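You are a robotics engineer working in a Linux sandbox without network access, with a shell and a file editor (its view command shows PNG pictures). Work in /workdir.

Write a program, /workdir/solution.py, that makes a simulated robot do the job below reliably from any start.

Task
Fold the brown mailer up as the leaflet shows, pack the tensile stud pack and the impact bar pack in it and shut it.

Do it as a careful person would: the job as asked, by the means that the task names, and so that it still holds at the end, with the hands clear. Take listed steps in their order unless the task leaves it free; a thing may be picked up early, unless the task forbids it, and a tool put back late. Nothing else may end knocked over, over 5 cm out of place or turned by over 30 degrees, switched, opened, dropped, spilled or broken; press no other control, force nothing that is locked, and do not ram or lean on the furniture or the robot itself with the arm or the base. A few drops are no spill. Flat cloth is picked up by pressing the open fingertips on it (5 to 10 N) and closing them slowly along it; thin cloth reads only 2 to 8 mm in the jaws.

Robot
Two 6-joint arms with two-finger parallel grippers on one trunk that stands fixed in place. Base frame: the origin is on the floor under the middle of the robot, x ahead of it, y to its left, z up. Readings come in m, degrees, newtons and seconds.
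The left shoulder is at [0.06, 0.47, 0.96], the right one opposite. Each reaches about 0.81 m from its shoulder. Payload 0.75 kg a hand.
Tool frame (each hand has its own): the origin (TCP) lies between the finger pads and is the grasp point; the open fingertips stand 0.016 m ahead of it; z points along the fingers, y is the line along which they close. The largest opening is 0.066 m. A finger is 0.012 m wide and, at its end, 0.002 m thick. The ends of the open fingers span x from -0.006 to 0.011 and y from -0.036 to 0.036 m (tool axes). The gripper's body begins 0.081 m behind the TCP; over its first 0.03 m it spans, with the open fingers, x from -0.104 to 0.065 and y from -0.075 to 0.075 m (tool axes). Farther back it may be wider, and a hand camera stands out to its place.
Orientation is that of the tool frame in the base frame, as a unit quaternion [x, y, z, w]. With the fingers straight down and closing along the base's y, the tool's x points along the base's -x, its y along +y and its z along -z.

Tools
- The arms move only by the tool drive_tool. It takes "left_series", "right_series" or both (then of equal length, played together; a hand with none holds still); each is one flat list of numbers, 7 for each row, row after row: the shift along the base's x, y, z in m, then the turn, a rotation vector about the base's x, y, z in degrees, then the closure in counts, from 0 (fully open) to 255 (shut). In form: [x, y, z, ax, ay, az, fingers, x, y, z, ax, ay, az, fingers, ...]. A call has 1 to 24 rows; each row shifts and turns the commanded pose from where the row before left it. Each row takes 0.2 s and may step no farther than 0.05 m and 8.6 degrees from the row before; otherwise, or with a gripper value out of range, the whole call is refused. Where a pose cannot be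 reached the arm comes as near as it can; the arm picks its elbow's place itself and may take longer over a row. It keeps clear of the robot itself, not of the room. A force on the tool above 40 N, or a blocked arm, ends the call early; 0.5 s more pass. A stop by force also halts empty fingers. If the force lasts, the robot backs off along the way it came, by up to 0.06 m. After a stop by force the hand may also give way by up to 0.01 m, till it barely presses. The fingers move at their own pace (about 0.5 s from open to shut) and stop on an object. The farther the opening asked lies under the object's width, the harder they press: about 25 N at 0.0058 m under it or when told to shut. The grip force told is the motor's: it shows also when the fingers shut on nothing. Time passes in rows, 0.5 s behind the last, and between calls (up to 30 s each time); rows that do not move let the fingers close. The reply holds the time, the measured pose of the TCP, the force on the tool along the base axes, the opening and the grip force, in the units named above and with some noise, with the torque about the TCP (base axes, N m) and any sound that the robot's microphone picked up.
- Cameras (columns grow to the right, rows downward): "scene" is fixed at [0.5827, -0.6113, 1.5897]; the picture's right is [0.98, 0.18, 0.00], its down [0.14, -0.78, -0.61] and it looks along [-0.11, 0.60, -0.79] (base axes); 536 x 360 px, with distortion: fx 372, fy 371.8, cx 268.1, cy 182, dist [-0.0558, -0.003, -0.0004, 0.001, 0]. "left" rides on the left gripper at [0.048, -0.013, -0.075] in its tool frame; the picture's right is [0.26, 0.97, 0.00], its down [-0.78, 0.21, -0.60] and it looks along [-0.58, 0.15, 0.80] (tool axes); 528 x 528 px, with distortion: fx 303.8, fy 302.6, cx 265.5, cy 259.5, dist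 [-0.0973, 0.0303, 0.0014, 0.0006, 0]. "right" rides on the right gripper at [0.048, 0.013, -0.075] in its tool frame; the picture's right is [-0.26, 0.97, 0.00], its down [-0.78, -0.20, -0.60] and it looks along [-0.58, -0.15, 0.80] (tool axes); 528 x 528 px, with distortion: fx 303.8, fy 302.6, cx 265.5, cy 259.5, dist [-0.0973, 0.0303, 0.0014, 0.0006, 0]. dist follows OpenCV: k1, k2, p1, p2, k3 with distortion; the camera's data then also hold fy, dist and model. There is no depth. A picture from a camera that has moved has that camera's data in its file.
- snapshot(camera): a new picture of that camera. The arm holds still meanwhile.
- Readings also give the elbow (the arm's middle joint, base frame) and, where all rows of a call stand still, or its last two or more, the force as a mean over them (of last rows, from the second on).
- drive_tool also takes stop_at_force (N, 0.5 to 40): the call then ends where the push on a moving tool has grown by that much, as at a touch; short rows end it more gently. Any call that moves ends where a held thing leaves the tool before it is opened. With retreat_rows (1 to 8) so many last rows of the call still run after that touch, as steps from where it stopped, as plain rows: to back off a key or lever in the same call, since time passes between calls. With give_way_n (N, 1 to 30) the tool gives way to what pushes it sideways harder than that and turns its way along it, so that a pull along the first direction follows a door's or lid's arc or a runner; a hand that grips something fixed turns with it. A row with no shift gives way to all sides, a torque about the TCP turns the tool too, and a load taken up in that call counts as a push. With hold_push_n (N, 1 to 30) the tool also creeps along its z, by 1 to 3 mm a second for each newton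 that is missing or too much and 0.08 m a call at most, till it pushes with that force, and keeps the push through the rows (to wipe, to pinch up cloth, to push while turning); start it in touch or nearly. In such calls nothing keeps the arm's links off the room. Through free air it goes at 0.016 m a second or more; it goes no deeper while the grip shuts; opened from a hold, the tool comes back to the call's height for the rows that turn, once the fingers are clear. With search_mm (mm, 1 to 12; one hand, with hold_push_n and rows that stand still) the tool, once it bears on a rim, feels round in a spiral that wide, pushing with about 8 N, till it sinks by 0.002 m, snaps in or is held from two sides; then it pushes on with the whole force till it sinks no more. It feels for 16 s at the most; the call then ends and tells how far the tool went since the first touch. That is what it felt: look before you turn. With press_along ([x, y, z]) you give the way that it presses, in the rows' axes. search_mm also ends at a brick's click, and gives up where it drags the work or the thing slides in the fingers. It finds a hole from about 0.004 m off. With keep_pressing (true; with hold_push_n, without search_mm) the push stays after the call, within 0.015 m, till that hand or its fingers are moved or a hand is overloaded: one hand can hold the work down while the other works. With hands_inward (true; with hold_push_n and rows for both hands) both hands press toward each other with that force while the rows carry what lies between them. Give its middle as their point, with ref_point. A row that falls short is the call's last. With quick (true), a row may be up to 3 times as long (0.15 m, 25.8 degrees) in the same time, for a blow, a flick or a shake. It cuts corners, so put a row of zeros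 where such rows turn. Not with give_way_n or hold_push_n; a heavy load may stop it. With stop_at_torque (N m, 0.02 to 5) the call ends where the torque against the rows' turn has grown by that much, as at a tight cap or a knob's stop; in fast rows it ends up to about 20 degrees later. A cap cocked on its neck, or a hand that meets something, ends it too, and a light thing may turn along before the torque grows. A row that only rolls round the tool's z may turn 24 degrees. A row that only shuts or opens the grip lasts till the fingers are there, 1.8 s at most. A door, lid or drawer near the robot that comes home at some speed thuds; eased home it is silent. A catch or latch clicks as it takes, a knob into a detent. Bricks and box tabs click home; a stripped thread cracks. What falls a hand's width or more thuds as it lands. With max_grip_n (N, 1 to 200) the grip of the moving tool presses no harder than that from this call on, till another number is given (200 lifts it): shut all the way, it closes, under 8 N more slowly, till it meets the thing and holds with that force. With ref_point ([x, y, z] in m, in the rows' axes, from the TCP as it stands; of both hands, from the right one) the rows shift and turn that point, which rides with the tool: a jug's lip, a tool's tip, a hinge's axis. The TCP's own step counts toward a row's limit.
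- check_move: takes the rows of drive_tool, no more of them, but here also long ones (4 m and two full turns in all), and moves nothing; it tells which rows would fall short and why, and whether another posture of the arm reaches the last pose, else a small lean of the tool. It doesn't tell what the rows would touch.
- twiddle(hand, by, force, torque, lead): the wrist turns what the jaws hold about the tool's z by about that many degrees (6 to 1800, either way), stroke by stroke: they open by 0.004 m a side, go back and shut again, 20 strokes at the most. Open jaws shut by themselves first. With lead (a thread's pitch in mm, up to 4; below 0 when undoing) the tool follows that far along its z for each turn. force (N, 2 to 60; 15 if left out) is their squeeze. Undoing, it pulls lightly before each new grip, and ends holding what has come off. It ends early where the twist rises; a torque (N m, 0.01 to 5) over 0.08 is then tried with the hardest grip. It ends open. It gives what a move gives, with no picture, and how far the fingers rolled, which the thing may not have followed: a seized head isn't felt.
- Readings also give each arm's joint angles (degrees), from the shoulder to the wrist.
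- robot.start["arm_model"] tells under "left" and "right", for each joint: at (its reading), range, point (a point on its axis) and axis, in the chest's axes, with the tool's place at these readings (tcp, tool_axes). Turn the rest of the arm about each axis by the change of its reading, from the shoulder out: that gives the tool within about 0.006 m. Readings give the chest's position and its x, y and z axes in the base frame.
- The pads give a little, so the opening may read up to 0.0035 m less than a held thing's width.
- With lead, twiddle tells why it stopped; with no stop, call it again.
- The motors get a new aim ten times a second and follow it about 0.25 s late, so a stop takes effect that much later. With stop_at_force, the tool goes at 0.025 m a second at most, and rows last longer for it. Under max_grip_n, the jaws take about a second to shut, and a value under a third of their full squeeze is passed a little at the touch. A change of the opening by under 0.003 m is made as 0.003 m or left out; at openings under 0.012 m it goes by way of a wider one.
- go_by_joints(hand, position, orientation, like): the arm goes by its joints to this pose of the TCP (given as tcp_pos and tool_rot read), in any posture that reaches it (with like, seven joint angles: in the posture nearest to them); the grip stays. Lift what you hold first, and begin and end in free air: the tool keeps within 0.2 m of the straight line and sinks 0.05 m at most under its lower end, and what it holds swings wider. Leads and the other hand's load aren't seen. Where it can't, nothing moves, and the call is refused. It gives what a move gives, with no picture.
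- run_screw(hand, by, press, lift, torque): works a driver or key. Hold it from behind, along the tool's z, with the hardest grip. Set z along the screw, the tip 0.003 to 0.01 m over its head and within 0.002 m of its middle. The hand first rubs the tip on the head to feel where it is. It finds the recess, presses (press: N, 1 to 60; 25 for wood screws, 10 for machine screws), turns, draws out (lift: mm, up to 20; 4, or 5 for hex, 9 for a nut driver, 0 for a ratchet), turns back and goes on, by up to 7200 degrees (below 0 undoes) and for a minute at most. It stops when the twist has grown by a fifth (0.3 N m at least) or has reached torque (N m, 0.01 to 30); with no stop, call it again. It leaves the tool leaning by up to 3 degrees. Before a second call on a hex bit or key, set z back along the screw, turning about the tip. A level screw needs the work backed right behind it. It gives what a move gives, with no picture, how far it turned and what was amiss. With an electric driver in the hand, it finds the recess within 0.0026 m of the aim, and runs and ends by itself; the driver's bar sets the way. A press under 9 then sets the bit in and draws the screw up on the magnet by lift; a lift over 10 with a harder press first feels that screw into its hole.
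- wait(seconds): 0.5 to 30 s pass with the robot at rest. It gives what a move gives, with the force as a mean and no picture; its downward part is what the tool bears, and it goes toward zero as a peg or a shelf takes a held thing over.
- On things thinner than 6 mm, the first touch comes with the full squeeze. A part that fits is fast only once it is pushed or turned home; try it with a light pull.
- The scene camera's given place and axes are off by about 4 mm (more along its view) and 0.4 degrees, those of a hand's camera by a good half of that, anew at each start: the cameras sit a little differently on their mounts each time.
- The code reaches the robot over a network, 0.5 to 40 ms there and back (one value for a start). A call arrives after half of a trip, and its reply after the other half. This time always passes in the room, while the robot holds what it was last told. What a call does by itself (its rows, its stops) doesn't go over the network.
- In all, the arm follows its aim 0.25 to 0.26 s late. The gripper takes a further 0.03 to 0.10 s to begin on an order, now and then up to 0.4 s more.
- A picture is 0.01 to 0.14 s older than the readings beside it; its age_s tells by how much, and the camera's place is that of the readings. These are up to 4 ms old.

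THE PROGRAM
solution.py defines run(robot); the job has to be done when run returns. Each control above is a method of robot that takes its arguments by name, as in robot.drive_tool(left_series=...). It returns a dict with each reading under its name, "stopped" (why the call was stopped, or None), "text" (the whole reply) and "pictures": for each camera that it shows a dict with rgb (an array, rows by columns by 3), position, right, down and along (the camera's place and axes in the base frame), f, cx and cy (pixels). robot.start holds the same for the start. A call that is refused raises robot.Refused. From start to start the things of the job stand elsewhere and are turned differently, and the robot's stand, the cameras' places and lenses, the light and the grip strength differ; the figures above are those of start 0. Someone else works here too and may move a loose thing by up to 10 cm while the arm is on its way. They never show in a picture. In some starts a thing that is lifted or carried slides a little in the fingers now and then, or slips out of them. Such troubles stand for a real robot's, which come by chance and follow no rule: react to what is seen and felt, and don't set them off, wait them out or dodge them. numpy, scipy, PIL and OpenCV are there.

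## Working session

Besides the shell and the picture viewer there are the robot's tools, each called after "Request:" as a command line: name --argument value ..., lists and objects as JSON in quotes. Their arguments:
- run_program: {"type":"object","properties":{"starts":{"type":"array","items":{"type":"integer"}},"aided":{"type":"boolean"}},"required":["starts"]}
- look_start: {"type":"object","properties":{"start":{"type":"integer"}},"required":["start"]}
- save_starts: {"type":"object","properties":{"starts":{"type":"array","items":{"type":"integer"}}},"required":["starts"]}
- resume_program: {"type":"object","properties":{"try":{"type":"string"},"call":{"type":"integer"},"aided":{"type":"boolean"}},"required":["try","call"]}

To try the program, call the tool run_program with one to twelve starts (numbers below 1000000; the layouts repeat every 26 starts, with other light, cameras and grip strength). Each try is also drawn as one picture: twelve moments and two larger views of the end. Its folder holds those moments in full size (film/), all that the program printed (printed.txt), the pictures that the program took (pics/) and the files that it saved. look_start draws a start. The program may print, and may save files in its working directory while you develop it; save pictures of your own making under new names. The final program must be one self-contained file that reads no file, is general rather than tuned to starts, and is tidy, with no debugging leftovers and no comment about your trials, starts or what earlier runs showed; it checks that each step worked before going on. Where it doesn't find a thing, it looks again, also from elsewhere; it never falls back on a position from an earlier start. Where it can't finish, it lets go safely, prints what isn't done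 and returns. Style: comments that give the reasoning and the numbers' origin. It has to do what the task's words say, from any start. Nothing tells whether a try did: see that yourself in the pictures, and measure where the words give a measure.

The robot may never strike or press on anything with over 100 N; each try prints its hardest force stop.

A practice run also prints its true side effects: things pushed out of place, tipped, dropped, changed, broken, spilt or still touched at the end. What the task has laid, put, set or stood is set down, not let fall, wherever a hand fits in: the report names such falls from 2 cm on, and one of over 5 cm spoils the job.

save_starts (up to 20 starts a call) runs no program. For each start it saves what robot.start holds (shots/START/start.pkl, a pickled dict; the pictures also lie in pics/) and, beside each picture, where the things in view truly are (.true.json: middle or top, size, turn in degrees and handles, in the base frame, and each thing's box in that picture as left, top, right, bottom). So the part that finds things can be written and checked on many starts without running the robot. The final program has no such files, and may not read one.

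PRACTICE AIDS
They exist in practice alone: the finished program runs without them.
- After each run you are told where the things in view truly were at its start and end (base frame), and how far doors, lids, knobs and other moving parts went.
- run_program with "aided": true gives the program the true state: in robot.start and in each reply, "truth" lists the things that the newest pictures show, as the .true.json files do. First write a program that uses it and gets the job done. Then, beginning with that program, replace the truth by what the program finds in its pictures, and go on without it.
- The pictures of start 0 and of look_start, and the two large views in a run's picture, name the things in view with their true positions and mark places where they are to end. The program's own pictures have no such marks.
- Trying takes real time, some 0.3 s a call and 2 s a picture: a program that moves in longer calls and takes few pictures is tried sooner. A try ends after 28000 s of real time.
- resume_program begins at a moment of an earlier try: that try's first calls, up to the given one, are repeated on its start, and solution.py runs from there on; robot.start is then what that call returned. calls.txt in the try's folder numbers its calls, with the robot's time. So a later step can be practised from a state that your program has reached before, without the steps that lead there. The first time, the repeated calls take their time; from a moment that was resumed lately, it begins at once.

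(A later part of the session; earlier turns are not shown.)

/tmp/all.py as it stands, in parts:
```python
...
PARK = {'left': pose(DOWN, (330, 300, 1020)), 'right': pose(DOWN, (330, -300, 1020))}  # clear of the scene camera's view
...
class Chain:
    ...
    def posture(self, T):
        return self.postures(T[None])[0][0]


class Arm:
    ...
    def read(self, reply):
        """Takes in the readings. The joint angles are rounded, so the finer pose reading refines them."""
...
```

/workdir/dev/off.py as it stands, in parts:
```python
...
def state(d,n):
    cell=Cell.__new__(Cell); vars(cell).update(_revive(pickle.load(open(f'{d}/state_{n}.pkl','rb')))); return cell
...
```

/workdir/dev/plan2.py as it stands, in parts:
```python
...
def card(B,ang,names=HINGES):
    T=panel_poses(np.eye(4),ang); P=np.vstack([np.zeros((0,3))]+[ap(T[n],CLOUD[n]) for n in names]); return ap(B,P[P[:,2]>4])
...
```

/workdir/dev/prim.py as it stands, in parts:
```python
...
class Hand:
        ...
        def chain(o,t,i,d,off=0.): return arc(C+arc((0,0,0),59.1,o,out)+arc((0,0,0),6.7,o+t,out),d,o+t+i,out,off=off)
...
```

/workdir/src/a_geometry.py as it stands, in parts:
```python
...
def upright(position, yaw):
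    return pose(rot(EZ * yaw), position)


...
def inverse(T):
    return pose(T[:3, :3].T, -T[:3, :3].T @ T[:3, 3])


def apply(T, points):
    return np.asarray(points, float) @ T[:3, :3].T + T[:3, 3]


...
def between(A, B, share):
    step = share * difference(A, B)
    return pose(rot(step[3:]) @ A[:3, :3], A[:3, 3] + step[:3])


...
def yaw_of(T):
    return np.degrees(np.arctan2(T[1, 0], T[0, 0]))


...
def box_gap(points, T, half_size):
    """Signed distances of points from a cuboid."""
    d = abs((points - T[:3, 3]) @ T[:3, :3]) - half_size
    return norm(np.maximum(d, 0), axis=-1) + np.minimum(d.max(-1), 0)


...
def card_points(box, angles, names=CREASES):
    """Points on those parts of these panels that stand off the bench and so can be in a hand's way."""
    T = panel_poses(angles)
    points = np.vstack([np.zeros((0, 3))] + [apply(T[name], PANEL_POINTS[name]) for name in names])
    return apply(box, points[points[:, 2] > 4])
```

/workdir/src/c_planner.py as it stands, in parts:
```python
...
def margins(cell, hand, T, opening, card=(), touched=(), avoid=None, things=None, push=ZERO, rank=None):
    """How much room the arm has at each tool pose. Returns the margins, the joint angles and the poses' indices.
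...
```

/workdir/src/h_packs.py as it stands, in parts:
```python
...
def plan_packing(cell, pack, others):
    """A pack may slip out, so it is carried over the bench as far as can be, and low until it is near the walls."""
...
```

View /tmp/m.png

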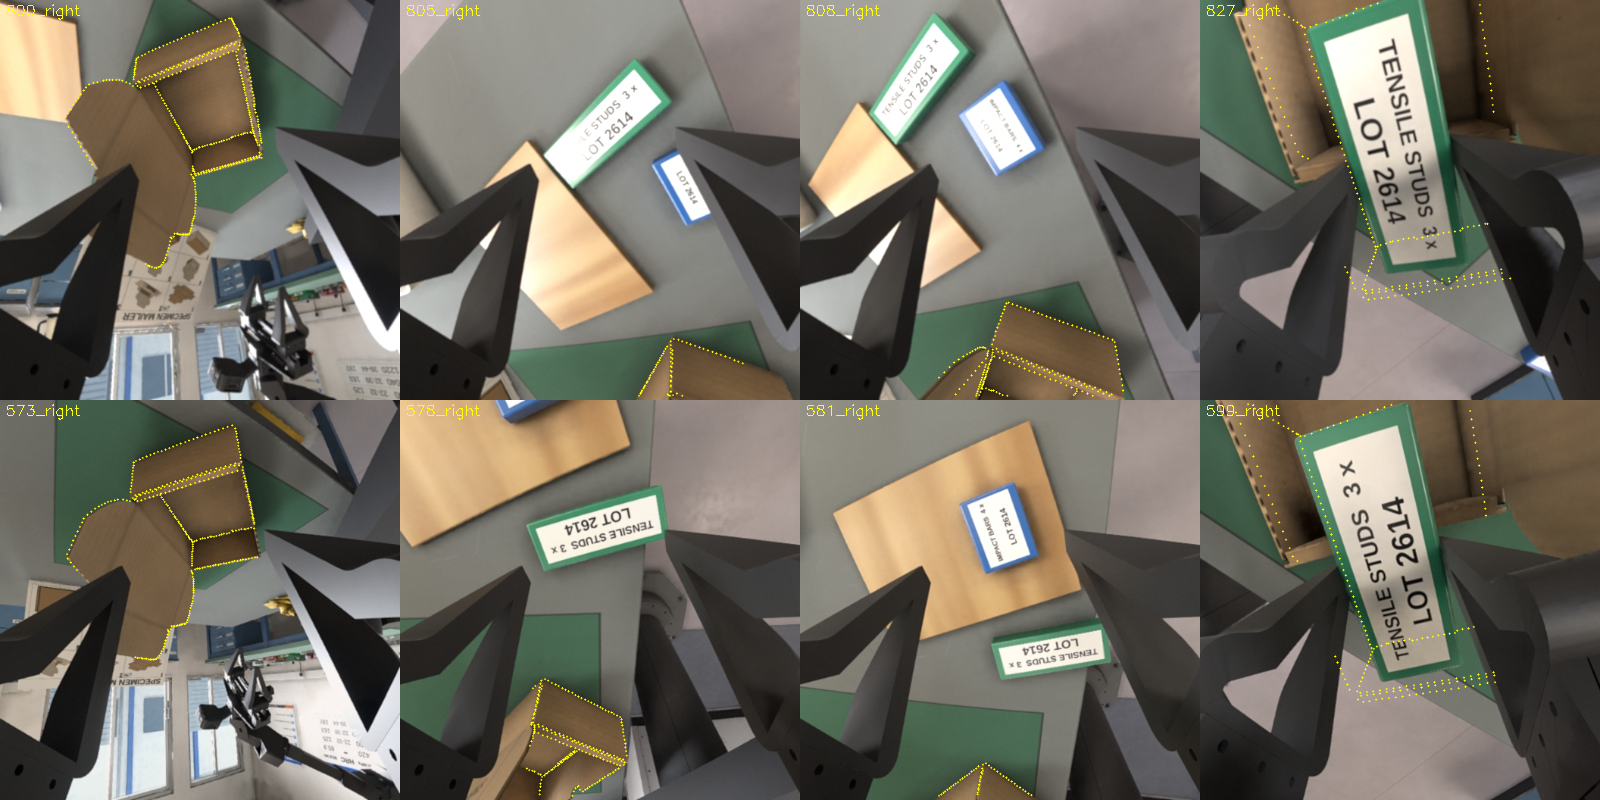

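```bash
cd /workdir; cat > /tmp/a.py <<'E'
exec(open('/workdir/dev/off.py').read())
np.set_printoptions(suppress=True,precision=1,linewidth=200)
for d,n,pp in (('runs/111_start162',761,(603,-226,747,60)),('runs/111_start165',531,(530,-230,747,-120))):
    cell=state(d,n); pack=cell.packs[0]; pack.pose=upright(pp[:3],pp[3])
    arm=cell.arms['left']; arm.q_goal=arm.q=arm.chain.posture(PARK['left'])-arm.offset
    r=plan_packing(cell,pack,[cell.packs[1]]); print(d,r.cost)
    seat=inverse(r[2].pose)@pack.pose; card=card_points(cell.box,cell.angles)
    for a,b in zip(r[3:11],r[4:12]):
        for s in (0,.33,.66):
            T=between(a.pose,b.pose,s); P=T@seat; B=inverse(cell.box)@P
            g=box_gap(card,P,pack.size/2); f=margins(cell,'right',T[None],pack.width,card)[0]
            print(B[:3,3],round(yaw_of(B)),'gap',g.min().round(1),apply(inverse(cell.box),card[g.argmin()]),{k:round(float(v[0])) for k,v in f.items()})
E
python /tmp/a.py; sed -n 1,130p src/c_planner.py
```

```text
runs/111_start162 38.142239318553806
[307.8 191.1  30.3] 145 gap 181.3 [137.2  82.4 108.1] {'mount': 306, 'elbow': 103, 'wrist': 50, 'reach': 35, 'plate': 257, 'limit': 15, 'bench': 94, 'things': 10, 'arms': 519, 'finger': 134, 'body': 97, 'flank': 111}
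[300.  180.5  35. ] 145 gap 167.4 [137.2  82.4 108.1] {'mount': 297, 'elbow': 98, 'wrist': 47, 'reach': 46, 'plate': 266, 'limit': 18, 'bench': 99, 'things': 16, 'arms': 506, 'finger': 118, 'body': 89, 'flank': 111}
[292.3 169.9  39.8] 145 gap 153.6 [137.2  82.4 108.1] {'mount': 288, 'elbow': 94, 'wrist': 44, 'reach': 57, 'plate': 274, 'limit': 20, 'bench': 104, 'things': 21, 'arms': 494, 'finger': 102, 'body': 78, 'flank': 111}
[284.3 158.9  44.8] 145 gap 139.4 [137.2  82.4 108.1] {'mount': 279, 'elbow': 89, 'wrist': 41, 'reach': 67, 'plate': 278, 'limit': 23, 'bench': 109, 'things': 26, 'arms': 481, 'finger': 86, 'body': 69, 'flank': 111}
[276.5 148.3  44.8] 148 gap 125.3 [137.2  82.4 108.1] {'mount': 274, 'elbow': 87, 'wrist': 41, 'reach': 73, 'plate': 279, 'limit': 24, 'bench': 109, 'things': 28, 'arms': 474, 'finger': 77, 'body': 72, 'flank': 111}
[268.7 137.7  44.8] 151 gap 111.9 [137.2  82.4 108.1] {'mount': 270, 'elbow': 85, 'wrist': 40, 'reach': 78, 'plate': 280, 'limit': 25, 'bench': 109, 'things': 27, 'arms': 467, 'finger': 79, 'body': 69, 'flank': 111}
[260.7 126.7  44.8] 154 gap 98.8 [134.8  80.6 103.2] {'mount': 266, 'elbow': 84, 'wrist': 40, 'reach': 84, 'plate': 269, 'limit': 26, 'bench': 109, 'things': 27, 'arms': 461, 'finger': 83, 'body': 54, 'flank': 111}
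[252.9 116.1  44.8] 157 gap 86.6 [132.4  78.8  98.4] {'mount': 262, 'elbow': 82, 'wrist': 39, 'reach': 88, 'plate': 258, 'limit': 27, 'bench': 109, 'things': 27, 'arms': 453, 'finger': 85, 'body': 44, 'flank': 111}
[245.1 105.4  44.8] 159 gap 75.1 [130.   77.1  93.5] {'mount': 259, 'elbow': 80, 'wrist': 39, 'reach': 93, 'plate': 248, 'limit': 28, 'bench': 109, 'things': 30, 'arms': 442, 'finger': 85, 'body': 42, 'flank': 111}
[237.1  94.5  44.8] 162 gap 65.2 [130.   77.1  93.5] {'mount': 255, 'elbow': 79, 'wrist': 39, 'reach': 97, 'plate': 237, 'limit': 29, 'bench': 109, 'things': 30, 'arms': 431, 'finger': 83, 'body': 41, 'flank': 111}
[229.3  83.8  44.8] 165 gap 57.5 [123.3  73.6  84.2] {'mount': 252, 'elbow': 77, 'wrist': 38, 'reach': 101, 'plate': 227, 'limit': 29, 'bench': 109, 'things': 30, 'arms': 421, 'finger': 81, 'body': 38, 'flank': 111}
[221.6  73.2  44.8] 168 gap 52.1 [120.   71.8  79.5] {'mount': 249, 'elbow': 76, 'wrist': 38, 'reach': 105, 'plate': 217, 'limit': 30, 'bench': 109, 'things': 35, 'arms': 410, 'finger': 76, 'body': 34, 'flank': 111}
[213.6  62.2  44.8] 171 gap 47.1 [120.   71.8  79.5] {'mount': 246, 'elbow': 75, 'wrist': 38, 'reach': 109, 'plate': 207, 'limit': 30, 'bench': 109, 'things': 43, 'arms': 400, 'finger': 70, 'body': 29, 'flank': 111}
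[205.8  51.6  44.8] 174 gap 41.1 [120.   71.8  79.5] {'mount': 244, 'elbow': 74, 'wrist': 38, 'reach': 112, 'plate': 197, 'limit': 31, 'bench': 109, 'things': 54, 'arms': 390, 'finger': 63, 'body': 23, 'flank': 111}
[198.   41.   44.8] 177 gap 35.4 [116.7  70.6  76. ] {'mount': 242, 'elbow': 73, 'wrist': 38, 'reach': 115, 'plate': 188, 'limit': 31, 'bench': 109, 'things': 62, 'arms': 381, 'finger': 55, 'body': 16, 'flank': 111}
[190.   30.   44.8] -180 gap 33.8 [110.   68.   69.2] {'mount': 240, 'elbow': 73, 'wrist': 38, 'reach': 117, 'plate': 178, 'limit': 32, 'bench': 109, 'things': 65, 'arms': 372, 'finger': 45, 'body': 22, 'flank': 111}
[127.3  18.5  58. ] -180 gap -8.0 [98.2 28.  59.1] {'mount': 259, 'elbow': 82, 'wrist': 42, 'reach': 89, 'plate': 166, 'limit': 29, 'bench': 122, 'things': 82, 'arms': 308, 'finger': 17, 'body': -2, 'flank': 111}
[64.6  6.9 71.2] -180 gap 1.1 [ 91.5 -13.3  60.1] {'mount': 284, 'elbow': 94, 'wrist': 48, 'reach': 55, 'plate': 155, 'limit': 23, 'bench': 135, 'things': 126, 'arms': 245, 'finger': 20, 'body': 9, 'flank': 111}
[-0.  -5.  84.8] -180 gap 39.4 [ 91.5 -26.5  60.1] {'mount': 315, 'elbow': 115, 'wrist': 59, 'reach': 14, 'plate': 146, 'limit': 14, 'bench': 149, 'things': 173, 'arms': 182, 'finger': 36, 'body': 20, 'flank': 111}
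[-0.  -5.  62.5] -180 gap 36.5 [91.5 13.3 60.1] {'mount': 317, 'elbow': 114, 'wrist': 56, 'reach': 16, 'plate': 135, 'limit': 12, 'bench': 126, 'things': 159, 'arms': 193, 'finger': 27, 'body': 15, 'flank': 111}
[-0.  -5.  40.2] -180 gap 36.4 [  5.3 -62.8  49.8] {'mount': 319, 'elbow': 113, 'wrist': 53, 'reach': 17, 'plate': 127, 'limit': 11, 'bench': 104, 'things': 144, 'arms': 205, 'finger': 19, 'body': 9, 'flank': 111}
[-0.  -5.  17.3] -180 gap 35.8 [-39.3 -62.   18.9] {'mount': 320, 'elbow': 113, 'wrist': 51, 'reach': 18, 'plate': 122, 'limit': 9, 'bench': 81, 'things': 128, 'arms': 219, 'finger': 10, 'body': 4, 'flank': 111}
[-0.  -5.  14.6] -180 gap 35.6 [-39.3 -62.   18.9] {'mount': 321, 'elbow': 113, 'wrist': 50, 'reach': 18, 'plate': 121, 'limit': 8, 'bench': 78, 'things': 126, 'arms': 220, 'finger': 9, 'body': 4, 'flank': 111}
[-0. -5. 12.] -180 gap 35.5 [-39.3 -62.   18.9] {'mount': 321, 'elbow': 113, 'wrist': 50, 'reach': 18, 'plate': 121, 'limit': 8, 'bench': 76, 'things': 124, 'arms': 222, 'finger': 9, 'body': 3, 'flank': 111}
runs/111_start165 36.834081803789935
[275.7 122.1  29.9] -35 gap 120.4 [132.4  77.8  98.9] {'mount': 240, 'elbow': 71, 'wrist': 28, 'reach': 122, 'plate': 256, 'limit': 31, 'bench': 93, 'things': 10, 'arms': 493, 'finger': 85, 'body': 63, 'flank': 111}
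[267.4 115.4  34.8] -35 gap 108.6 [132.4  77.8  98.9] {'mount': 239, 'elbow': 71, 'wrist': 29, 'reach': 123, 'plate': 251, 'limit': 31, 'bench': 99, 'things': 18, 'arms': 483, 'finger': 81, 'body': 57, 'flank': 111}
[259.1 108.6  39.7] -35 gap 96.9 [132.4  77.8  98.9] {'mount': 237, 'elbow': 71, 'wrist': 31, 'reach': 123, 'plate': 247, 'limit': 32, 'bench': 103, 'things': 22, 'arms': 474, 'finger': 76, 'body': 50, 'flank': 111}
[250.5 101.7  44.8] -35 gap 84.8 [132.4  77.8  98.9] {'mount': 236, 'elbow': 71, 'wrist': 32, 'reach': 124, 'plate': 242, 'limit': 33, 'bench': 109, 'things': 27, 'arms': 464, 'finger': 73, 'body': 43, 'flank': 111}
[242.2  94.9  44.8] -32 gap 74.1 [130.   76.1  94. ] {'mount': 235, 'elbow': 70, 'wrist': 32, 'reach': 125, 'plate': 235, 'limit': 33, 'bench': 109, 'things': 27, 'arms': 458, 'finger': 74, 'body': 34, 'flank': 111}
[233.9  88.2  44.8] -29 gap 64.0 [130.   76.1  94. ] {'mount': 234, 'elbow': 70, 'wrist': 32, 'reach': 126, 'plate': 228, 'limit': 33, 'bench': 109, 'things': 28, 'arms': 453, 'finger': 73, 'body': 31, 'flank': 111}
[225.4  81.3  44.8] -26 gap 54.7 [126.7  74.5  89.3] {'mount': 233, 'elbow': 70, 'wrist': 33, 'reach': 127, 'plate': 220, 'limit': 33, 'bench': 109, 'things': 32, 'arms': 444, 'finger': 71, 'body': 29, 'flank': 111}
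[217.1  74.5  44.8] -23 gap 46.4 [123.3  72.8  84.6] {'mount': 232, 'elbow': 69, 'wrist': 33, 'reach': 128, 'plate': 214, 'limit': 33, 'bench': 109, 'things': 39, 'arms': 434, 'finger': 68, 'body': 28, 'flank': 111}
[208.8  67.8  44.8] -20 gap 39.4 [120.   71.2  79.8] {'mount': 232, 'elbow': 69, 'wrist': 33, 'reach': 128, 'plate': 207, 'limit': 33, 'bench': 109, 'things': 46, 'arms': 424, 'finger': 64, 'body': 24, 'flank': 111}
[200.3  60.8  44.8] -17 gap 35.2 [116.7  70.   76.4] {'mount': 232, 'elbow': 69, 'wrist': 34, 'reach': 128, 'plate': 200, 'limit': 33, 'bench': 109, 'things': 55, 'arms': 414, 'finger': 58, 'body': 20, 'flank': 111}
[192.   54.1  44.8] -15 gap 31.4 [113.3  68.8  72.9] {'mount': 232, 'elbow': 69, 'wrist': 34, 'reach': 128, 'plate': 194, 'limit': 33, 'bench': 109, 'things': 64, 'arms': 405, 'finger': 52, 'body': 14, 'flank': 111}
[183.7  47.4  44.8] -12 gap 26.9 [110.   67.6  69.4] {'mount': 233, 'elbow': 69, 'wrist': 34, 'reach': 128, 'plate': 188, 'limit': 33, 'bench': 109, 'things': 73, 'arms': 395, 'finger': 44, 'body': 9, 'flank': 111}
[175.1  40.4  44.8] -9 gap 19.0 [98.7 25.  40. ] {'mount': 233, 'elbow': 70, 'wrist': 35, 'reach': 127, 'plate': 182, 'limit': 33, 'bench': 109, 'things': 80, 'arms': 386, 'finger': 36, 'body': 9, 'flank': 111}
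[166.8  33.7  44.8] -6 gap 11.9 [98.7 25.  40. ] {'mount': 234, 'elbow': 70, 'wrist': 35, 'reach': 126, 'plate': 176, 'limit': 33, 'bench': 109, 'things': 88, 'arms': 377, 'finger': 26, 'body': 14, 'flank': 111}
[158.5  26.9  44.8] -3 gap 3.8 [98.7  9.  40. ] {'mount': 235, 'elbow': 70, 'wrist': 36, 'reach': 125, 'plate': 170, 'limit': 33, 'bench': 109, 'things': 97, 'arms': 368, 'finger': 16, 'body': 19, 'flank': 111}
[150.   20.   44.8] 0 gap -3.7 [98.7 25.  40. ] {'mount': 236, 'elbow': 71, 'wrist': 37, 'reach': 124, 'plate': 165, 'limit': 33, 'bench': 109, 'things': 106, 'arms': 359, 'finger': 12, 'body': 9, 'flank': 111}
[100.5  11.7  58. ] 0 gap -8.2 [98.9  0.  59.1] {'mount': 252, 'elbow': 78, 'wrist': 40, 'reach': 99, 'plate': 157, 'limit': 30, 'bench': 122, 'things': 143, 'arms': 308, 'finger': -3, 'body': 2, 'flank': 111}
[51.   3.5 71.2] 0 gap 1.2 [92.3 19.9 60.2] {'mount': 272, 'elbow': 88, 'wrist': 45, 'reach': 71, 'plate': 151, 'limit': 27, 'bench': 135, 'things': 177, 'arms': 257, 'finger': 30, 'body': 11, 'flank': 111}
[ 0.  -5.  84.8] 0 gap 40.1 [92.3 13.3 60.2] {'mount': 296, 'elbow': 102, 'wrist': 52, 'reach': 38, 'plate': 146, 'limit': 21, 'bench': 149, 'things': 213, 'arms': 205, 'finger': 35, 'body': 21, 'flank': 111}
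[ 0.  -5.  62.5] 0 gap 36.0 [  9.1 -62.5  53.7] {'mount': 298, 'elbow': 101, 'wrist': 50, 'reach': 41, 'plate': 136, 'limit': 19, 'bench': 126, 'things': 198, 'arms': 217, 'finger': 27, 'body': 15, 'flank': 111}
[ 0.  -5.  40.2] 0 gap 35.6 [-39.3 -62.2  34.9] {'mount': 301, 'elbow': 100, 'wrist': 47, 'reach': 42, 'plate': 127, 'limit': 17, 'bench': 104, 'things': 185, 'arms': 228, 'finger': 19, 'body': 10, 'flank': 111}
[ 0.  -5.  17.3] 0 gap 35.8 [-39.3 -61.9  18.9] {'mount': 303, 'elbow': 100, 'wrist': 45, 'reach': 43, 'plate': 122, 'limit': 15, 'bench': 81, 'things': 173, 'arms': 240, 'finger': 10, 'body': 5, 'flank': 111}
[ 0.  -5.  14.6] 0 gap 36.0 [-39.3 -61.9  18.9] {'mount': 303, 'elbow': 100, 'wrist': 44, 'reach': 43, 'plate': 122, 'limit': 15, 'bench': 78, 'things': 172, 'arms': 242, 'finger': 9, 'body': 5, 'flank': 111}
[ 0. -5. 12.] 0 gap 36.0 [-91.   -3.7  10.9] {'mount': 304, 'elbow': 100, 'wrist': 44, 'reach': 43, 'plate': 121, 'limit': 14, 'bench': 76, 'things': 170, 'arms': 244, 'finger': 8, 'body': 3, 'flank': 111}
# ----------------------------------------------------------------------------------------------------------------------
# Planning. A move prescribes where a fingertip goes; the planner chooses how the hand leans and rolls on the way.
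# ----------------------------------------------------------------------------------------------------------------------

# The hand in the tool frame, from the robot's description and its pictures: as balls (x, y, z, radius) for coarse
# tests, where a finger's y counts from its pad, and as boxes (centre, half size) for tests against the card.
FINGER_BALLS = vec((4.5, 1.5, 12, 4), (4.5, 4, -2, 9), (2, 9, -22, 15), (-12, 13, -46, 15), (12, 13, -46, 15),
                   (0, 13, -66, 20))
BODY_BALLS = vec(*[(0, y, -88, 24) for y in (-56, -20, 20, 56)], (48, 0, -77, 22), (-45, 0, -108, 30),
                 (-78, 0, -108, 30), (0, 0, -120, 34), (0, 0, -160, 36), (0, 0, -200, 36))
FOREARM_BALLS = vec(.17, .34, .5, .67, .84, 1)  # shares of the way from the wrist to the elbow
RADII = np.r_[FINGER_BALLS[:, 3], FINGER_BALLS[:, 3], BODY_BALLS[:, 3], [32] * 6]
BODY_BOXES = np.float32([(0, 0, -87.5, 25, 75, 12.5), (45, 0, -77, 20, 28, 15), (-64.5, 0, -110, 39.5, 28, 29.5),
                         (0, 0, -165, 32, 36, 65)])
# Shut fingers form a pyramid: the corners of its blunt tip (from TIP), and the directions of its four edges.
TIP_CORNERS = vec(*[(x, y, 16) for x in (0, 9.5) for y in (-2, 2)]) - TIP
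FINGER_EDGES = vec(*[(u, v, -1) for u in (-.42, .27) for v in (-.39, .39)])
TRUNK_PLATE = Solid(shift((30, 0, 800)), vec(150, 600, 30))  # carries both arms; the blank may reach under it
PLATE_EDGE = 180

# Each margin (mm or degrees) costs nothing from this size on, 10 where it is used up, and another 100 beyond.
COMFORT = dict(mount=30, elbow=10, reach=30, limit=13, wrist=20, plate=25, bench=15, things=25, arms=35, body=25,
               finger=9, flank=12)
BLOCKED = 100


def penalty(margins):
    """Fingers may brush card by 5 mm, as it gives way."""
    return sum(10 * np.maximum(1 - margin / COMFORT[name], 0) ** 2 + BLOCKED * (margin < -5 * (name == 'finger'))
               for name, margin in margins.items())


def downward_turns(most_lean, step, roll_step):
    """Tool orientations spread evenly over a cone about straight down."""
    turns = []
    for lean in range(0, most_lean + 1, step):
        count = max(1, round(360 * sin(lean) / step))
        turns += [rot(heading(azimuth + 90) * lean) @ spin(EZ, np.arange(0, 360, roll_step)) @ DOWN
                  for azimuth in np.arange(count) * 360 / count]
    return np.concatenate(turns)


def lean_of(R):
    return np.degrees(np.arccos(np.clip(-R[..., 2, 2], -1, 1)))


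ANY_TURN = downward_turns(72, 9, 15)


def turns_within(lean):
    return ANY_TURN[lean_of(ANY_TURN) < lean]


def arm_balls(arm, T, opening):
    """The centres of an arm's balls for each tool pose, with the joint angles and the reach to spare."""
    q, wrist, elbow, spare = arm.chain.postures(T)
    finger = FINGER_BALLS[:, :3] + EY * opening / 2
    hand = np.vstack([finger, finger * (1, -1, 1), BODY_BALLS[:, :3]]) @ np.swapaxes(T[:, :3, :3], 1, 2)
    forearm = wrist[:, None] + (elbow - wrist)[:, None] * FOREARM_BALLS[:, None]
    return np.concatenate([hand + T[:, None, :3, 3], forearm], 1), q, spare


def swept_balls(arm, states):
    """The room that an arm takes in these states (tool pose, opening), thinned to one ball in 14 mm."""
    balls = np.vstack([np.c_[arm_balls(arm, T[None], opening)[0][0], RADII] for T, opening in states])
    return balls[np.unique(np.round(balls / (14, 14, 14, 6)), axis=0, return_index=True)[1]]


def hand_gaps(T, opening, points):
    """For each tool pose, how far the fingers and the gripper's body stay from card through these points."""
    if len(points):
        points = points[norm(points - T[:, :3, 3].mean(0), axis=1) < 290]
    if not len(points):
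        return np.full((2, len(T)), 99.)
    R, points = np.float32(T[:, :3, :3]), np.float32(points - T[0, :3, 3])  # single precision, for speed
    origins = np.float32(np.einsum('ni,nij->jn', T[:, :3, 3] - T[0, :3, 3], T[:, :3, :3]))
    x, y, z = (R[:, :, k] @ points.T - origins[k][:, None] for k in range(3))
    y = abs(y)
    thick, back = y - np.float32(opening / 2), 16 - z
    finger = np.maximum(-thick, -back)
    for face in ((thick - 2 - .39 * back) / 1.073, (x - 10 - .27 * back) / 1.036, (-x - .5 - .42 * back) / 1.085,
                 np.maximum(thick, abs(x)) - 27, back - 97):
        np.maximum(finger, face, out=finger)
    body = np.min([np.maximum(np.maximum(abs(x - box[0]) - box[3], y - box[4]), abs(z - box[2]) - box[5]).min(1)
                   for box in BODY_BOXES], 0)
    return np.array([finger.min(1), body]) - SKIN


def margins(cell, hand, T, opening, card=(), touched=(), avoid=None, things=None, push=ZERO, rank=None):
    """How much room the arm has at each tool pose. Returns the margins, the joint angles and the poses' indices.

    `card` and `touched` are points to keep clear of and points that the fingertips work on. `avoid` holds balls of the
    other arm and `things` holds solids; both default to what is there now. With `rank`, a cost for each pose, only the
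    more promising poses get the dearer tests.
    """
    arm, other = cell.arms[hand], cell.arms[OTHER[hand]]
    centres, q, spare = arm_balls(arm, T, opening)
    low, high = arm.chain.limits.T + arm.offset
    fingers = 2 * len(FINGER_BALLS)

    def gap_to(solid, offset=ZERO):
        return (box_gap(centres + offset, *solid) - RADII).min(1)

    def keep_best(count):
        nonlocal found, kept, centres
        if rank is not None and len(kept) > count:
            best = np.argsort(penalty(found) + rank[kept])[:count]
            found, kept, centres = {name: value[best] for name, value in found.items()}, kept[best], centres[best]

    # The robot tests its commanded pose against its own body, and that pose leads the hand by a mm for each newton.
    plate = np.minimum(gap_to(TRUNK_PLATE), gap_to(TRUNK_PLATE, push)) if push.any() else gap_to(TRUNK_PLATE)
    found = dict(mount=(norm(centres[:, :-3, :2] - SHOULDER[hand][:2], axis=2) - RADII[:-3]).min(1) - 80,
                 elbow=160 - q[:, 2], wrist=q[:, 4] - 10, reach=spare - 12, plate=plate - 3 - cell.wariness,
                 limit=np.minimum(q - low, high - q).min(1) - 1,
                 bench=(centres[:, fingers:, 2] - RADII[fingers:]).min(1) - cell.box[2, 3])
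    things = cell.tall_things() + cell.low_things() if things is None else things
    if things:
        found['things'] = np.min([gap_to(thing) for thing in things], 0)
    kept = np.arange(len(T))
    keep_best(1500)
    avoid = swept_balls(other, [(other.goal, other.goal_opening)]) if avoid is None else avoid
    if len(avoid):
        A, B = centres.reshape(-1, 3), avoid[:, :3]
        apart = np.sqrt(np.maximum((A * A).sum(1)[:, None] + (B * B).sum(1) - 2 * A @ B.T, 0)) - avoid[:, 3]
        found['arms'] = (apart.min(1).reshape(len(centres), -1) - RADII).min(1) - cell.wariness / 2
    keep_best(900)
    finger, body = hand_gaps(T[kept], opening, card)
    flank, body_on_touched = hand_gaps(T[kept], opening, touched)
    found.update(finger=finger, body=np.minimum(body, body_on_touched) - 2, flank=flank + 12)
    return found, q[kept], kept
```

```bash
cd /workdir; d=runs/111_start164; awk '/MARK pack the tensile/{p=1} p' $d/log.txt | grep -v "travel\|settle" | cut -c1-190 | head -48; ls runs | wc -l; grep -il "slipp\|has moved\|moved by" runs/*/printed.txt runs/*/log.txt 2>/dev/null | tr '\n' ' '
```

```text
MARK pack the tensile stud pack call 565 t 1117
===== pack the tensile stud pack call 565 t 1117
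  see ten [ 579. -206.  757.] 89 in box [281. 182.  15.] mat [361. -97.  16.] board [ 627. -211.   89.] ('TRUE', array([ 583., -206.,  756.]), 89.0, 0)
  see imp [ 632. -337.  747.] 60 in box [416. 224.   5.] mat [ 491. -152.    6.] board [ 627. -211.   89.] ('TRUE', array([ 637., -336.,  748.]), 60.0, 0)
move in ten 22 [369.  58. 753.] -85
576 arrive:1057<carry:2778<fetch:3099 r [289.6 180.8  42.5] e[ 0.9 -0.3 -0.8] F[ 1.  -2.6  2.7] w66
  at hand True [ 0.1 -0.4 -1.3  0.1  0.4 -0. ]
578 carry:2787<fetch:3099<action:3484 r [280.6 182.5  13.5] e[-0.9  0.5 -0.9] F[ 1.5 -2.8  4.2] w66
582 grip:1070<pinch:1074<carry:2800 r [280.3 181.5  15.7] e[-1.2 -0.5  1.4] F[ 0.1  0.4 -0.5] w42
583 carry:2806<fetch:3099<action:3484 r [280.6 179.9  36.3] e[-0.9 -2.1 -3. ] F[0.3 0.1 0.8] w42
  at hand True [ 0.1  0.1 -0.6  0.3  0.6  0.1]
585 carry:2808<fetch:3099<action:3484 r [ 1.1 -6.6 80.7] e[ 1.1 -1.6 -4.3] F[ 1.1 -0.5  2.7] w42
  at hand True [-0.   0.   0.   0.1  0.2 -0. ]
590 carry:2814<fetch:3099<action:3484 r [-13.1  -1.5  38.1] e[-12.1   3.5  20.6] F[ 0.6  0.2 -8.6] w42
591 carry:2815<fetch:3099<action:3484 r [-14.7  -0.6  37.3] e[-13.7   4.4  27.8] F[ -1.8   1.9 -12.6] w42
  !! 592 None right hand out of reach, approached as far as the arm can: row 1 (row 1: the arm can't take that pose from this posture; short by 0.0 m and 4.0 degrees)
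592 grip:1070<release:1080<carry:2825 r [-15.2  -1.   37.3] e[-14.2   4.   27.8] F[ -1.4   1.7 -12.6] w49
593 grip:1070<release:1080<carry:2825 r [-15.2  -1.1  37.3] e[-14.1   3.9  27.8] F[ -1.2   1.6 -12.5] w49
594 carry:2826<fetch:3099<action:3484 r [-5.7 -2.2 40. ] e[-4.7  2.8  6.5] F[ 32.2 -22.6  14.9] w49
595 carry:2827<fetch:3099<action:3484 r [ -4.9  -3.1 108.4] e[-3.8  1.9  4.9] F[ 35.7 -25.   15.2] w49
  see ten [373.  71. 752.] -82 in box [-13.  -0.  10.] mat [ 19. -46.  11.] board [ 623. -207.   89.] ('TRUE', array([375.,  77., 783.]), 97.0, 37)
624 arrive:1057<push_to_back:3069<fetch:3086 r [-16.8 -35.1  13.9] e[-4.  -1.8  4.9] F[ 1.3  0.1 -1.6] w44
628 push_to_back:3070<fetch:3086<action:3484 r [-13.1  11.6   8.6] e[-0.3  0.3 -0.4] F[-4.   2.9 -1.8] w44
629 push_to_back:3071<fetch:3086<action:3484 r [-10.8  -1.   87. ] e[ 1.9  3.4 -3. ] F[-2.   0.3  1.9] w44
  see ten [410.  86. 752.] -82 in box [-25.  38.  10.] mat [34. -9. 11.] board [ 623. -207.   89.] ('TRUE', array([413.,  86., 751.]), 98.0, 0)
DONE pack the tensile stud pack
MARK pack the impact bar pack call 632 t 1236
===== pack the impact bar pack call 632 t 1236
  see imp [ 633. -337.  747.] 60 in box [416. 225.   5.] mat [ 491. -152.    6.] board [ 627. -210.   89.] ('TRUE', array([ 637., -336.,  748.]), 60.0, 0)
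move in imp 6 [358.  27. 753.] 5
638 arrive:1057<carry:2778<fetch:3099 r [422.1 219.   33.3] e[ 0.  -1.2 -0.1] F[ 0.3 -1.9  1.3] w66
  at hand True [-0.3  0.5  0.4  1.6 -1.1  0.1]
640 carry:2787<fetch:3099<action:3484 r [415.5 222.9   4.6] e[ 0.4 -1.5  0.2] F[-0.2  1.3 -0.7] w66
643 grip:1070<pinch:1074<carry:2800 r [414.9 224.3   4.6] e[-0.2 -0.1  0.2] F[0.  0.3 0.1] w48
644 carry:2806<fetch:3099<action:3484 r [414.8 221.7  25.8] e[-0.3 -2.7 -3.6] F[ 0.2 -0.   2. ] w48
  at hand True [ 0.2  0.4  0.9 -0.7 -0.1 -0. ]
646 carry:2808<fetch:3099<action:3484 r [ 29.8 -19.5  82.5] e[-0.2 -0.5 -2.5] F[-3.2  2.2  0.9] w48
  at hand True [ 0.1  0.  -0.   0.4 -0.2  0.1]
  !! 649 stopped in row 5 (right hand): the held thing left the tool; the commanded pose is now the measured one
649 carry:2814<fetch:3099<action:3484 r [ 30.8 -18.1  19.7] e[0.8 1.3 2.2] F[ 3.7 -3.1  2.7] w29
650 grip:1070<carry:2817<fetch:3099 r [ 30.7 -18.3  19.7] e[-0.1 -0.2 -0. ] F[ 0.   0.  -0.1] w27
FAILED 650 stopped in row 5 (right hand): the held thing left the tool ['action:3484', 'fetch:3099', 'carry:2814', 'move:1005', 'move:666', 'drive:595', 'after_stop:618']
651 free:3370<let_go:3377<let_go:3481 l [-243.2  -26.5  261. ] e[ 0.3  0.3 -0.8] F[-0.4 -0.4  1.1] w66
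652 leave:1065<free:3373<let_go:3377 l [-243.   -27.8  328.7] e[ 0.2 -1.2 -3.2] F[-1.4 -1.   6. ] w66
653 free:3370<let_go:3377<let_go:3481 r [ 30.6 -18.1  19.5] e[-0.   0.2 -0.2] F[ 2.2 -1.6  0.7] w26
654 grip:1070<release:1080<free:3372 r [ 30.5 -18.3  19.6] e[-0.2  0.  -0.2] F[ 2.2 -1.5  0.6] w38
655 leave:1065<free:3373<let_go:3377 r [ 32.5 -37.6  87.8] e[ 1.4 -0.7  0.6] F[ 1.9 -1.3  1.2] w38
  look 663 box [369.2 115.5 -80.8] front=90 back=89 lid=-21 lfe=90 lbe=90 low=89 lwt=80 liw=99 rfe=90 rbe=90 row=89 rwt=80 riw=99
198
runs/111_start165/log.txt 
```

```bash
cd /workdir; grep -i "slipp\|has moved\|moved by" runs/1*/printed.txt runs/1*/log.txt runs/09*/printed.txt 2>/dev/null | cut -c1-200 | head -40; ls runs | tail -70 | tr '\n' ' '
```

```text
runs/111_start165/log.txt:FAILED 650 the mailer has moved ['position:2567', 'tow_mailer:2536', 'close_in:2547', 'glance:1522', 'need:37']
092_start45 092_start48 092_start50 093_start38 094_start38 095_start38 096_start38 097_start38 098_start38 099_start38 100_start53 100_start54 100_start55 100_start56 100_start58 100_start60 100_start61 100_start62 100_start63 100_start67 100_start69 100_start72 101_start60 102_start55 103_start55 104_start55 105_start61 106_start54 107_start100 107_start101 107_start78 107_start83 107_start85 107_start90 107_start91 107_start92 107_start94 107_start96 107_start97 107_start99 108_start104 108_start105 108_start106 108_start107 108_start108 108_start109 108_start110 108_start112 108_start122 108_start125 108_start126 108_start129 109_start133 109_start134 109_start135 109_start137 109_start139 109_start141 109_start143 109_start146 109_start148 109_start152 109_start154 109_start155 110_start160 110_start161 111_start162 111_start163 111_start164 111_start165 
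```

```bash
cd /workdir; for d in runs/10[0789]_* runs/110_*; do f=$d/log.txt; [ -f $f ] || f=$d/printed.txt; n=$(grep -c "held thing" $f); echo "$d $n $(grep -i "slip\|FAILED\|moved" $f | cut -c1-110 | head -3 | tr '\n' '|')"; done | cut -c1-330
```

```text
runs/100_start53 1 views 18 unmoved 0.97 [-0.16  0.04]|309 moved w=2 l tip [-62.5 114.6 153. ] err [-2.5 -0.3 -1.4] P [ 0.2 -0.6 -0.6] raw 7 6 box [-3. -1.  1.] -62.|moved [-1.89 -1.47] 0.5074398565618387|
runs/100_start54 1 views 18 unmoved 0.96 [ 0.01 -0.03]|238 moved w=2 l tip [-63.2 113.3 153. ] err [-3.2 -0.8 -1.1] P [-0.4 -0.9 -0.6] raw 7 4 box [-5.  1.  1.] -62.|moved [-4.07 -3.12] -0.07540223363738939|
runs/100_start55 0 views 18 unmoved 1.00 [0.04 0.03]|277 moved w=2 l tip [-62.6 107.5 152.5] err [-2.6 -2.2 -3.2] P [-0.8 -0.8  1.5] raw 8 6 box [ 4. -1.  1.] -62.|moved [ 0.09 -1.54] 0.563809600823379|
runs/100_start56 0 views 18 unmoved 0.30 [5.05 1.66]|views 18 unmoved 0.93 [1.82 2.43]|views 18 unmoved 0.93 [ 0.01 -0.03]|
runs/100_start58 0 views 18 unmoved 0.94 [ 0.14 -0.04]|297 moved w=2 l tip [-62.5 112.6 156.1] err [-2.5 -0.   1. ] P [ 0.8 -0.7 -2.8] raw 9 3 box [-5.  1.  1.] -66.|moved [-4.65  1.19] 0.12196391605809254|
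runs/100_start60 0 views 18 unmoved 0.98 [-0.19  0.03]|FAILED line 1167, in <lambda> line 1106, in fetch line 1083, in see_pack|FAILED line 1144, in position line 681, in move_box line 851, in glance line 687, in need|
runs/100_start61 4 views 18 unmoved 1.00 [0.06 0.01]|226 moved w=2 l tip [-61.8 109.8 156.6] err [-1.8  0.7  0.1] P [ 1.9 -0.3 -1.5] raw 6 4 box [-6.  2.  1.] -45.|moved [-1.87  2.07] 0.4563509605354062|
runs/100_start62 0 views 17 unmoved 0.94 [-0.08  0.42]|
runs/100_start63 0 views 18 unmoved 0.97 [ 0.03 -0.17]|
runs/100_start67 0 views 18 unmoved 0.93 [ 0.04 -0.01]|247 moved w=2 l tip [-61.9 107.8 157.2] err [-1.9  2.6 -0.3] P [ 0.4 -1.5 -3.7] raw 9 6 box [1. 6. 1.] -46.0 0|moved [-3.38  0.37] 0.4012167220607894|
runs/100_start69 0 views 18 unmoved 0.93 [-0.03  0.03]|
runs/100_start72 0 views 18 unmoved 0.94 [-0.11  0.04]|FAILED line 1167, in <lambda> line 1112, in fetch line 1093, in carry line 687, in need|FAILED line 1167, in <lambda> line 1112, in fetch line 1093, in carry line 687, in need|
runs/107_start100 1 views 17 unmoved 0.94 [-0.01  0.02]|283 moved w=2 l tip [-60.9 109.9 155.8] err [-0.9  0.5 -0.6] P [-2.5 -0.8  0.2] raw 5 5 box [3. 5. 1.] -45.0 0|moved [ 0.22 -0.9 ] 0.4078954404349711|
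runs/107_start101 1 views 17 unmoved 1.00 [-0.04 -0.04]|295 moved w=2 l tip [-61.8 115.8 153.9] err [-1.8  1.4 -0.7] P [-0.4 -1.4 -3.8] raw 5 4 box [-5. -1.  1.] -46.|moved [-2.54  0.57] 0.2827120142730048|
runs/107_start78 0 views 18 unmoved 0.97 [0.01 0.  ]|289 moved w=2 l tip [-60.2 119.1 153.3] err [-0.2  1.2  0.7] P [-1.  -1.  -0.1] raw 5 3 box [3. 3. 1.] -62.0 0|moved [-0.06  0.41] 0.21381820902141113|
runs/107_start83 0 views 18 unmoved 0.60 [0.21 0.12]|
runs/107_start85 1 views 18 unmoved 1.00 [-0.11  0.  ]|275 moved w=2 l tip [-62.4 117.5 150.5] err [-2.4 -1.4 -1.5] P [-0.1 -0.8 -1.3] raw 9 5 box [ 3.  2. -0.] -62.|moved [-0.1  -1.39] 0.4560744298810258|
runs/107_start90 1 views 18 unmoved 0.97 [-0.03  0.02]|240 moved w=2 l tip [-62.3 116.3 153.5] err [-2.3  1.4  0.1] P [ 0.3 -1.1 -1.9] raw 10 5 box [-6. -2.  1.] -65|moved [-3.4  -2.43] 0.5614488735679204|
runs/107_start91 0 views 18 unmoved 0.98 [0.13 0.04]|294 moved w=2 l tip [-63.3 113.1 153.6] err [-3.3 -0.8 -1.5] P [-0.1 -0.4  1.3] raw 7 5 box [-1. -2.  1.] -62.|moved [-1.76  0.44] 0.4378188000741115|
runs/107_start92 1 views 18 unmoved 1.00 [-0.05  0.23]|287 moved w=2 l tip [-62.3 109.1 154.8] err [-2.3 -0.7 -1. ] P [-1.4 -0.6  1.8] raw 8 4 box [-2.  2.  1.] -62.|moved [-3.22 -1.1 ] 0.17884703961532977|
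runs/107_start94 2 views 18 unmoved 0.93 [-0.28  0.19]|277 moved w=2 l tip [-63.  116.  152.8] err [-3.  -0.9 -0.7] P [ 0.2 -0.8 -0.1] raw 9 5 box [-2.  1. -0.] -66.|moved [-2.26  2.31] 0.04855511824189169|
runs/107_start96 0 views 18 unmoved 0.94 [0.14 0.17]|FAILED line 1214, in <lambda> line 608, in raise_back line 564, in hold line 566, in press line 538, in to lin|STOPPED line 1214, in <lambda> line 608, in raise_back line 564, in hold line 566, in press line 538, in to li|
runs/107_start97 1 views 18 unmoved 0.98 [0.02 0.01]|241 moved w=2 l tip [-62.2 118.2 151.8] err [-2.2  0.4 -1. ] P [ 0.1 -0.7 -1.5] raw 7 6 box [-4. -3.  1.] -54.|moved [-2.92 -0.43] -0.05926192032277362|
runs/107_start99 0 views 17 unmoved 0.98 [ 0.13 -0.24]|FAILED line 1214, in <lambda> line 608, in raise_back line 564, in hold line 566, in press line 538, in to lin|STOPPED line 1214, in <lambda> line 608, in raise_back line 564, in hold line 566, in press line 538, in to li|
runs/108_start104 2 views 18 unmoved 0.97 [-0.05  0.17]|255 moved w=2 l tip [-61.7 107.1 157.4] err [-1.7  0.3  0.4] P [-2.1 -1.2  0.1] raw 7 7 box [-1.  2.  1.] -62.|moved [-2.71 -0.35] 0.34811912493050995|
runs/108_start105 1 views 18 unmoved 0.97 [-0.01 -0.11]|390 moved w=2 l tip [-62.4 111.7 153.6] err [-2.4 -1.3 -1.6] P [0.5 0.2 0.5] raw 7 5 box [-4.  0.  1.] -62.0 0|moved [-3.91  0.04] -0.3390293359328672|
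runs/108_start106 2 views 18 unmoved 0.97 [-0.06  0.04]|285 moved w=2 l tip [-61.1 112.5 154.8] err [-1.1  0.6 -0.3] P [ 0.  -0.7 -1.4] raw 9 3 box [-2.  2. -0.] -62.|moved [-0.96 -1.96] -0.39929886936321335|
runs/108_start107 1 views 18 unmoved 0.97 [-0.04 -0.01]|310 moved w=2 l tip [-61.1 107.  155.7] err [-1.1 -0.7 -0.5] P [ 0.  -0.6 -1.2] raw 9 5 box [ 3. -3.  1.] -65.|moved [-0.93 -4.93] 0.6754347357019805|
runs/108_start108 0 views 18 unmoved 0.91 [-0.05 -0.08]|398 moved w=2 l tip [-61.1 108.2 155.1] err [-1.1  0.3 -1.5] P [-3.7 -0.5 -0.3] raw 7 7 box [ 1. -2.  1.] -47.|moved [-5.18 -9.33] -0.26584412621219206|
runs/108_start109 0 views 18 unmoved 0.98 [ 0.1  -0.03]|FAILED line 1248, in <lambda> line 1191, in fetch line 1163, in carry line 735, in need|329 moved w=2 l tip [-62.3 112.9 154. ] err [-2.3  0.6 -1.1] P [ 0.4 -1.  -1.3] raw 6 4 box [2. 6. 1.] -65.0 0|
runs/108_start110 0 views 18 unmoved 0.96 [ 0.01 -0.06]|316 moved w=2 l tip [-60.9 112.5 153.9] err [-0.9 -1.4 -0.6] P [-0.6 -0.1  0.5] raw 8 3 box [-1. -1.  1.] -66.|moved [-0.78  0.3 ] 0.23539199028641714|
runs/108_start112 1 views 18 unmoved 0.90 [ 0.07 -0.03]|278 moved w=2 l tip [-61.7 121.9 150.4] err [-1.7  0.8 -1.2] P [-1.1 -0.9 -1. ] raw 11 4 box [2. 4. 1.] -46.0 |moved [-0.65 -0.63] 0.14752396855543365|
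runs/108_start122 0 views 18 unmoved 0.95 [-0.15  0.14]|FAILED line 1246, in <lambda> line 641, in loosen_front line 735, in need|FAILED line 1246, in <lambda> line 641, in loosen_front line 735, in need|
runs/108_start125 0 views 18 unmoved 0.97 [ 0.03 -0.01]|312 moved w=2 l tip [-61.2 105.5 159. ] err [-1.2  0.5  1. ] P [-1.1 -0.9 -1.1] raw 5 5 box [-0.  4.  1.] -61.|moved [-0.59 -0.42] 0.38954146201408374|
runs/108_start126 1 views 18 unmoved 0.97 [ 0.06 -0.08]|313 moved w=2 l tip [-62.5 106.3 156.2] err [-2.5 -1.3 -0.3] P [-1.   0.   0.8] raw 5 6 box [-1.  5.  1.] -45.|moved [-3.37 -2.37] 0.486158653765409|
runs/108_start129 0 views 18 unmoved 0.97 [-0.08  0.18]|FAILED line 1248, in <lambda> line 1188, in fetch line 735, in need|FAILED line 1248, in <lambda> line 1188, in fetch line 735, in need|
runs/109_start133 0 views 18 unmoved 0.94 [0.02 0.11]|FAILED line 1288, in <lambda> line 625, in raise_back line 612, in until line 742, in need|399 moved w=2 l tip [-62.  109.2 155.4] err [-2.   0.  -0.6] P [ 1.3  0.5 -0.1] raw 4 6 box [3. 2. 1.] -62.0 0|
runs/109_start134 1 views 18 unmoved 0.93 [ 0.03 -0.06]|333 moved w=2 l tip [-61.3 108.5 155.5] err [-1.3  0.3 -1.2] P [-0.6 -0.4 -1.2] raw 5 6 box [ 5.  6. -0.] -46.|moved [-0.94 -0.67] 0.4067610078151698|
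runs/109_start135 0 views 18 unmoved 0.99 [-0.12  0.23]|FAILED line 1290, in <lambda> line 1217, in fetch line 1185, in carry line 742, in need|FAILED line 1290, in <lambda> line 1217, in fetch line 1185, in carry line 742, in need|
runs/109_start137 1 views 18 unmoved 1.00 [-0.16 -0.11]|259 moved w=2 l tip [-61.5 116.9 151.6] err [-1.5 -1.3 -0.8] P [-0.6 -0.7 -0.2] raw 8 6 box [4. 3. 1.] -62.0 0|moved [-0.22 -1.07] 0.4478235359829291|
runs/109_start139 0 views 18 unmoved 0.95 [ 0.11 -0.07]|251 moved w=2 l tip [-61.  112.2 156.1] err [-1.   1.5  0.5] P [ 0.5 -0.7 -1.7] raw 8 5 box [-6.  1. -0.] -45.|moved [-1.83  1.21] 0.4358213445335008|
runs/109_start141 0 views 18 unmoved 0.96 [ 0.06 -0.01]|FAILED line 1290, in <lambda> line 1209, in fetch line 1168, in see_pack|FAILED line 1290, in <lambda> line 1209, in fetch line 1168, in see_pack|
runs/109_start143 2 views 18 unmoved 0.94 [-0.04  0.03]|FAILED line 1290, in <lambda> line 1217, in fetch line 1191, in carry line 544, in go line 230, in go line 203|FAILED line 1290, in <lambda> line 1217, in fetch line 1191, in carry line 544, in go line 230, in go line 203|
runs/109_start146 0 views 17 unmoved 0.96 [ 0.24 -0.11]|FAILED line 1288, in <lambda> line 625, in raise_back line 611, in until line 624, in pry line 587, in pry lin|369 moved w=2 l tip [-63.6 114.3 152.6] err [-3.6  0.5 -1.5] P [ 0.3 -1.1 -1.3] raw 10 5 box [-2. -1.  1.] -62|
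runs/109_start148 2 views 18 unmoved 0.93 [-0.01  0.01]|329 moved w=2 l tip [-60.1 116.1 154.2] err [-0.1  0.6  0.1] P [ 0.  -0.6 -1.4] raw 5 5 box [ 5. -3.  1.] -70.|moved [ 0.73 -1.65] 0.12479447527977568|
runs/109_start152 2 views 18 unmoved 0.94 [-0.04 -0.02]|280 moved w=2 l tip [-63.  112.6 153.6] err [-3.   0.9 -1.6] P [-1.  -1.  -0.3] raw 10 4 box [3. 6. 1.] -45.0 |moved [ 0.26 -0.79] 0.963031678196559|
runs/109_start154 2 views 18 unmoved 1.00 [-0.04  0.02]|327 moved w=2 l tip [-60.8 109.3 154.8] err [-0.8 -1.2 -1. ] P [-0.   0.3  1.4] raw 10 5 box [-3. -3. -0.] -65|moved [1.37 1.34] 0.3958769179134385|
runs/109_start155 0 views 18 unmoved 0.97 [-0.08 -0.02]|307 moved w=2 l tip [-62.6 107.1 154.5] err [-2.6 -0.3 -1.8] P [-0.2 -0.6 -1. ] raw 4 2 box [ 4. -1.  1.] -46.|moved [1.76 0.83] 1.0633019695162127|
runs/110_start160 0 
runs/110_start161 0 
```

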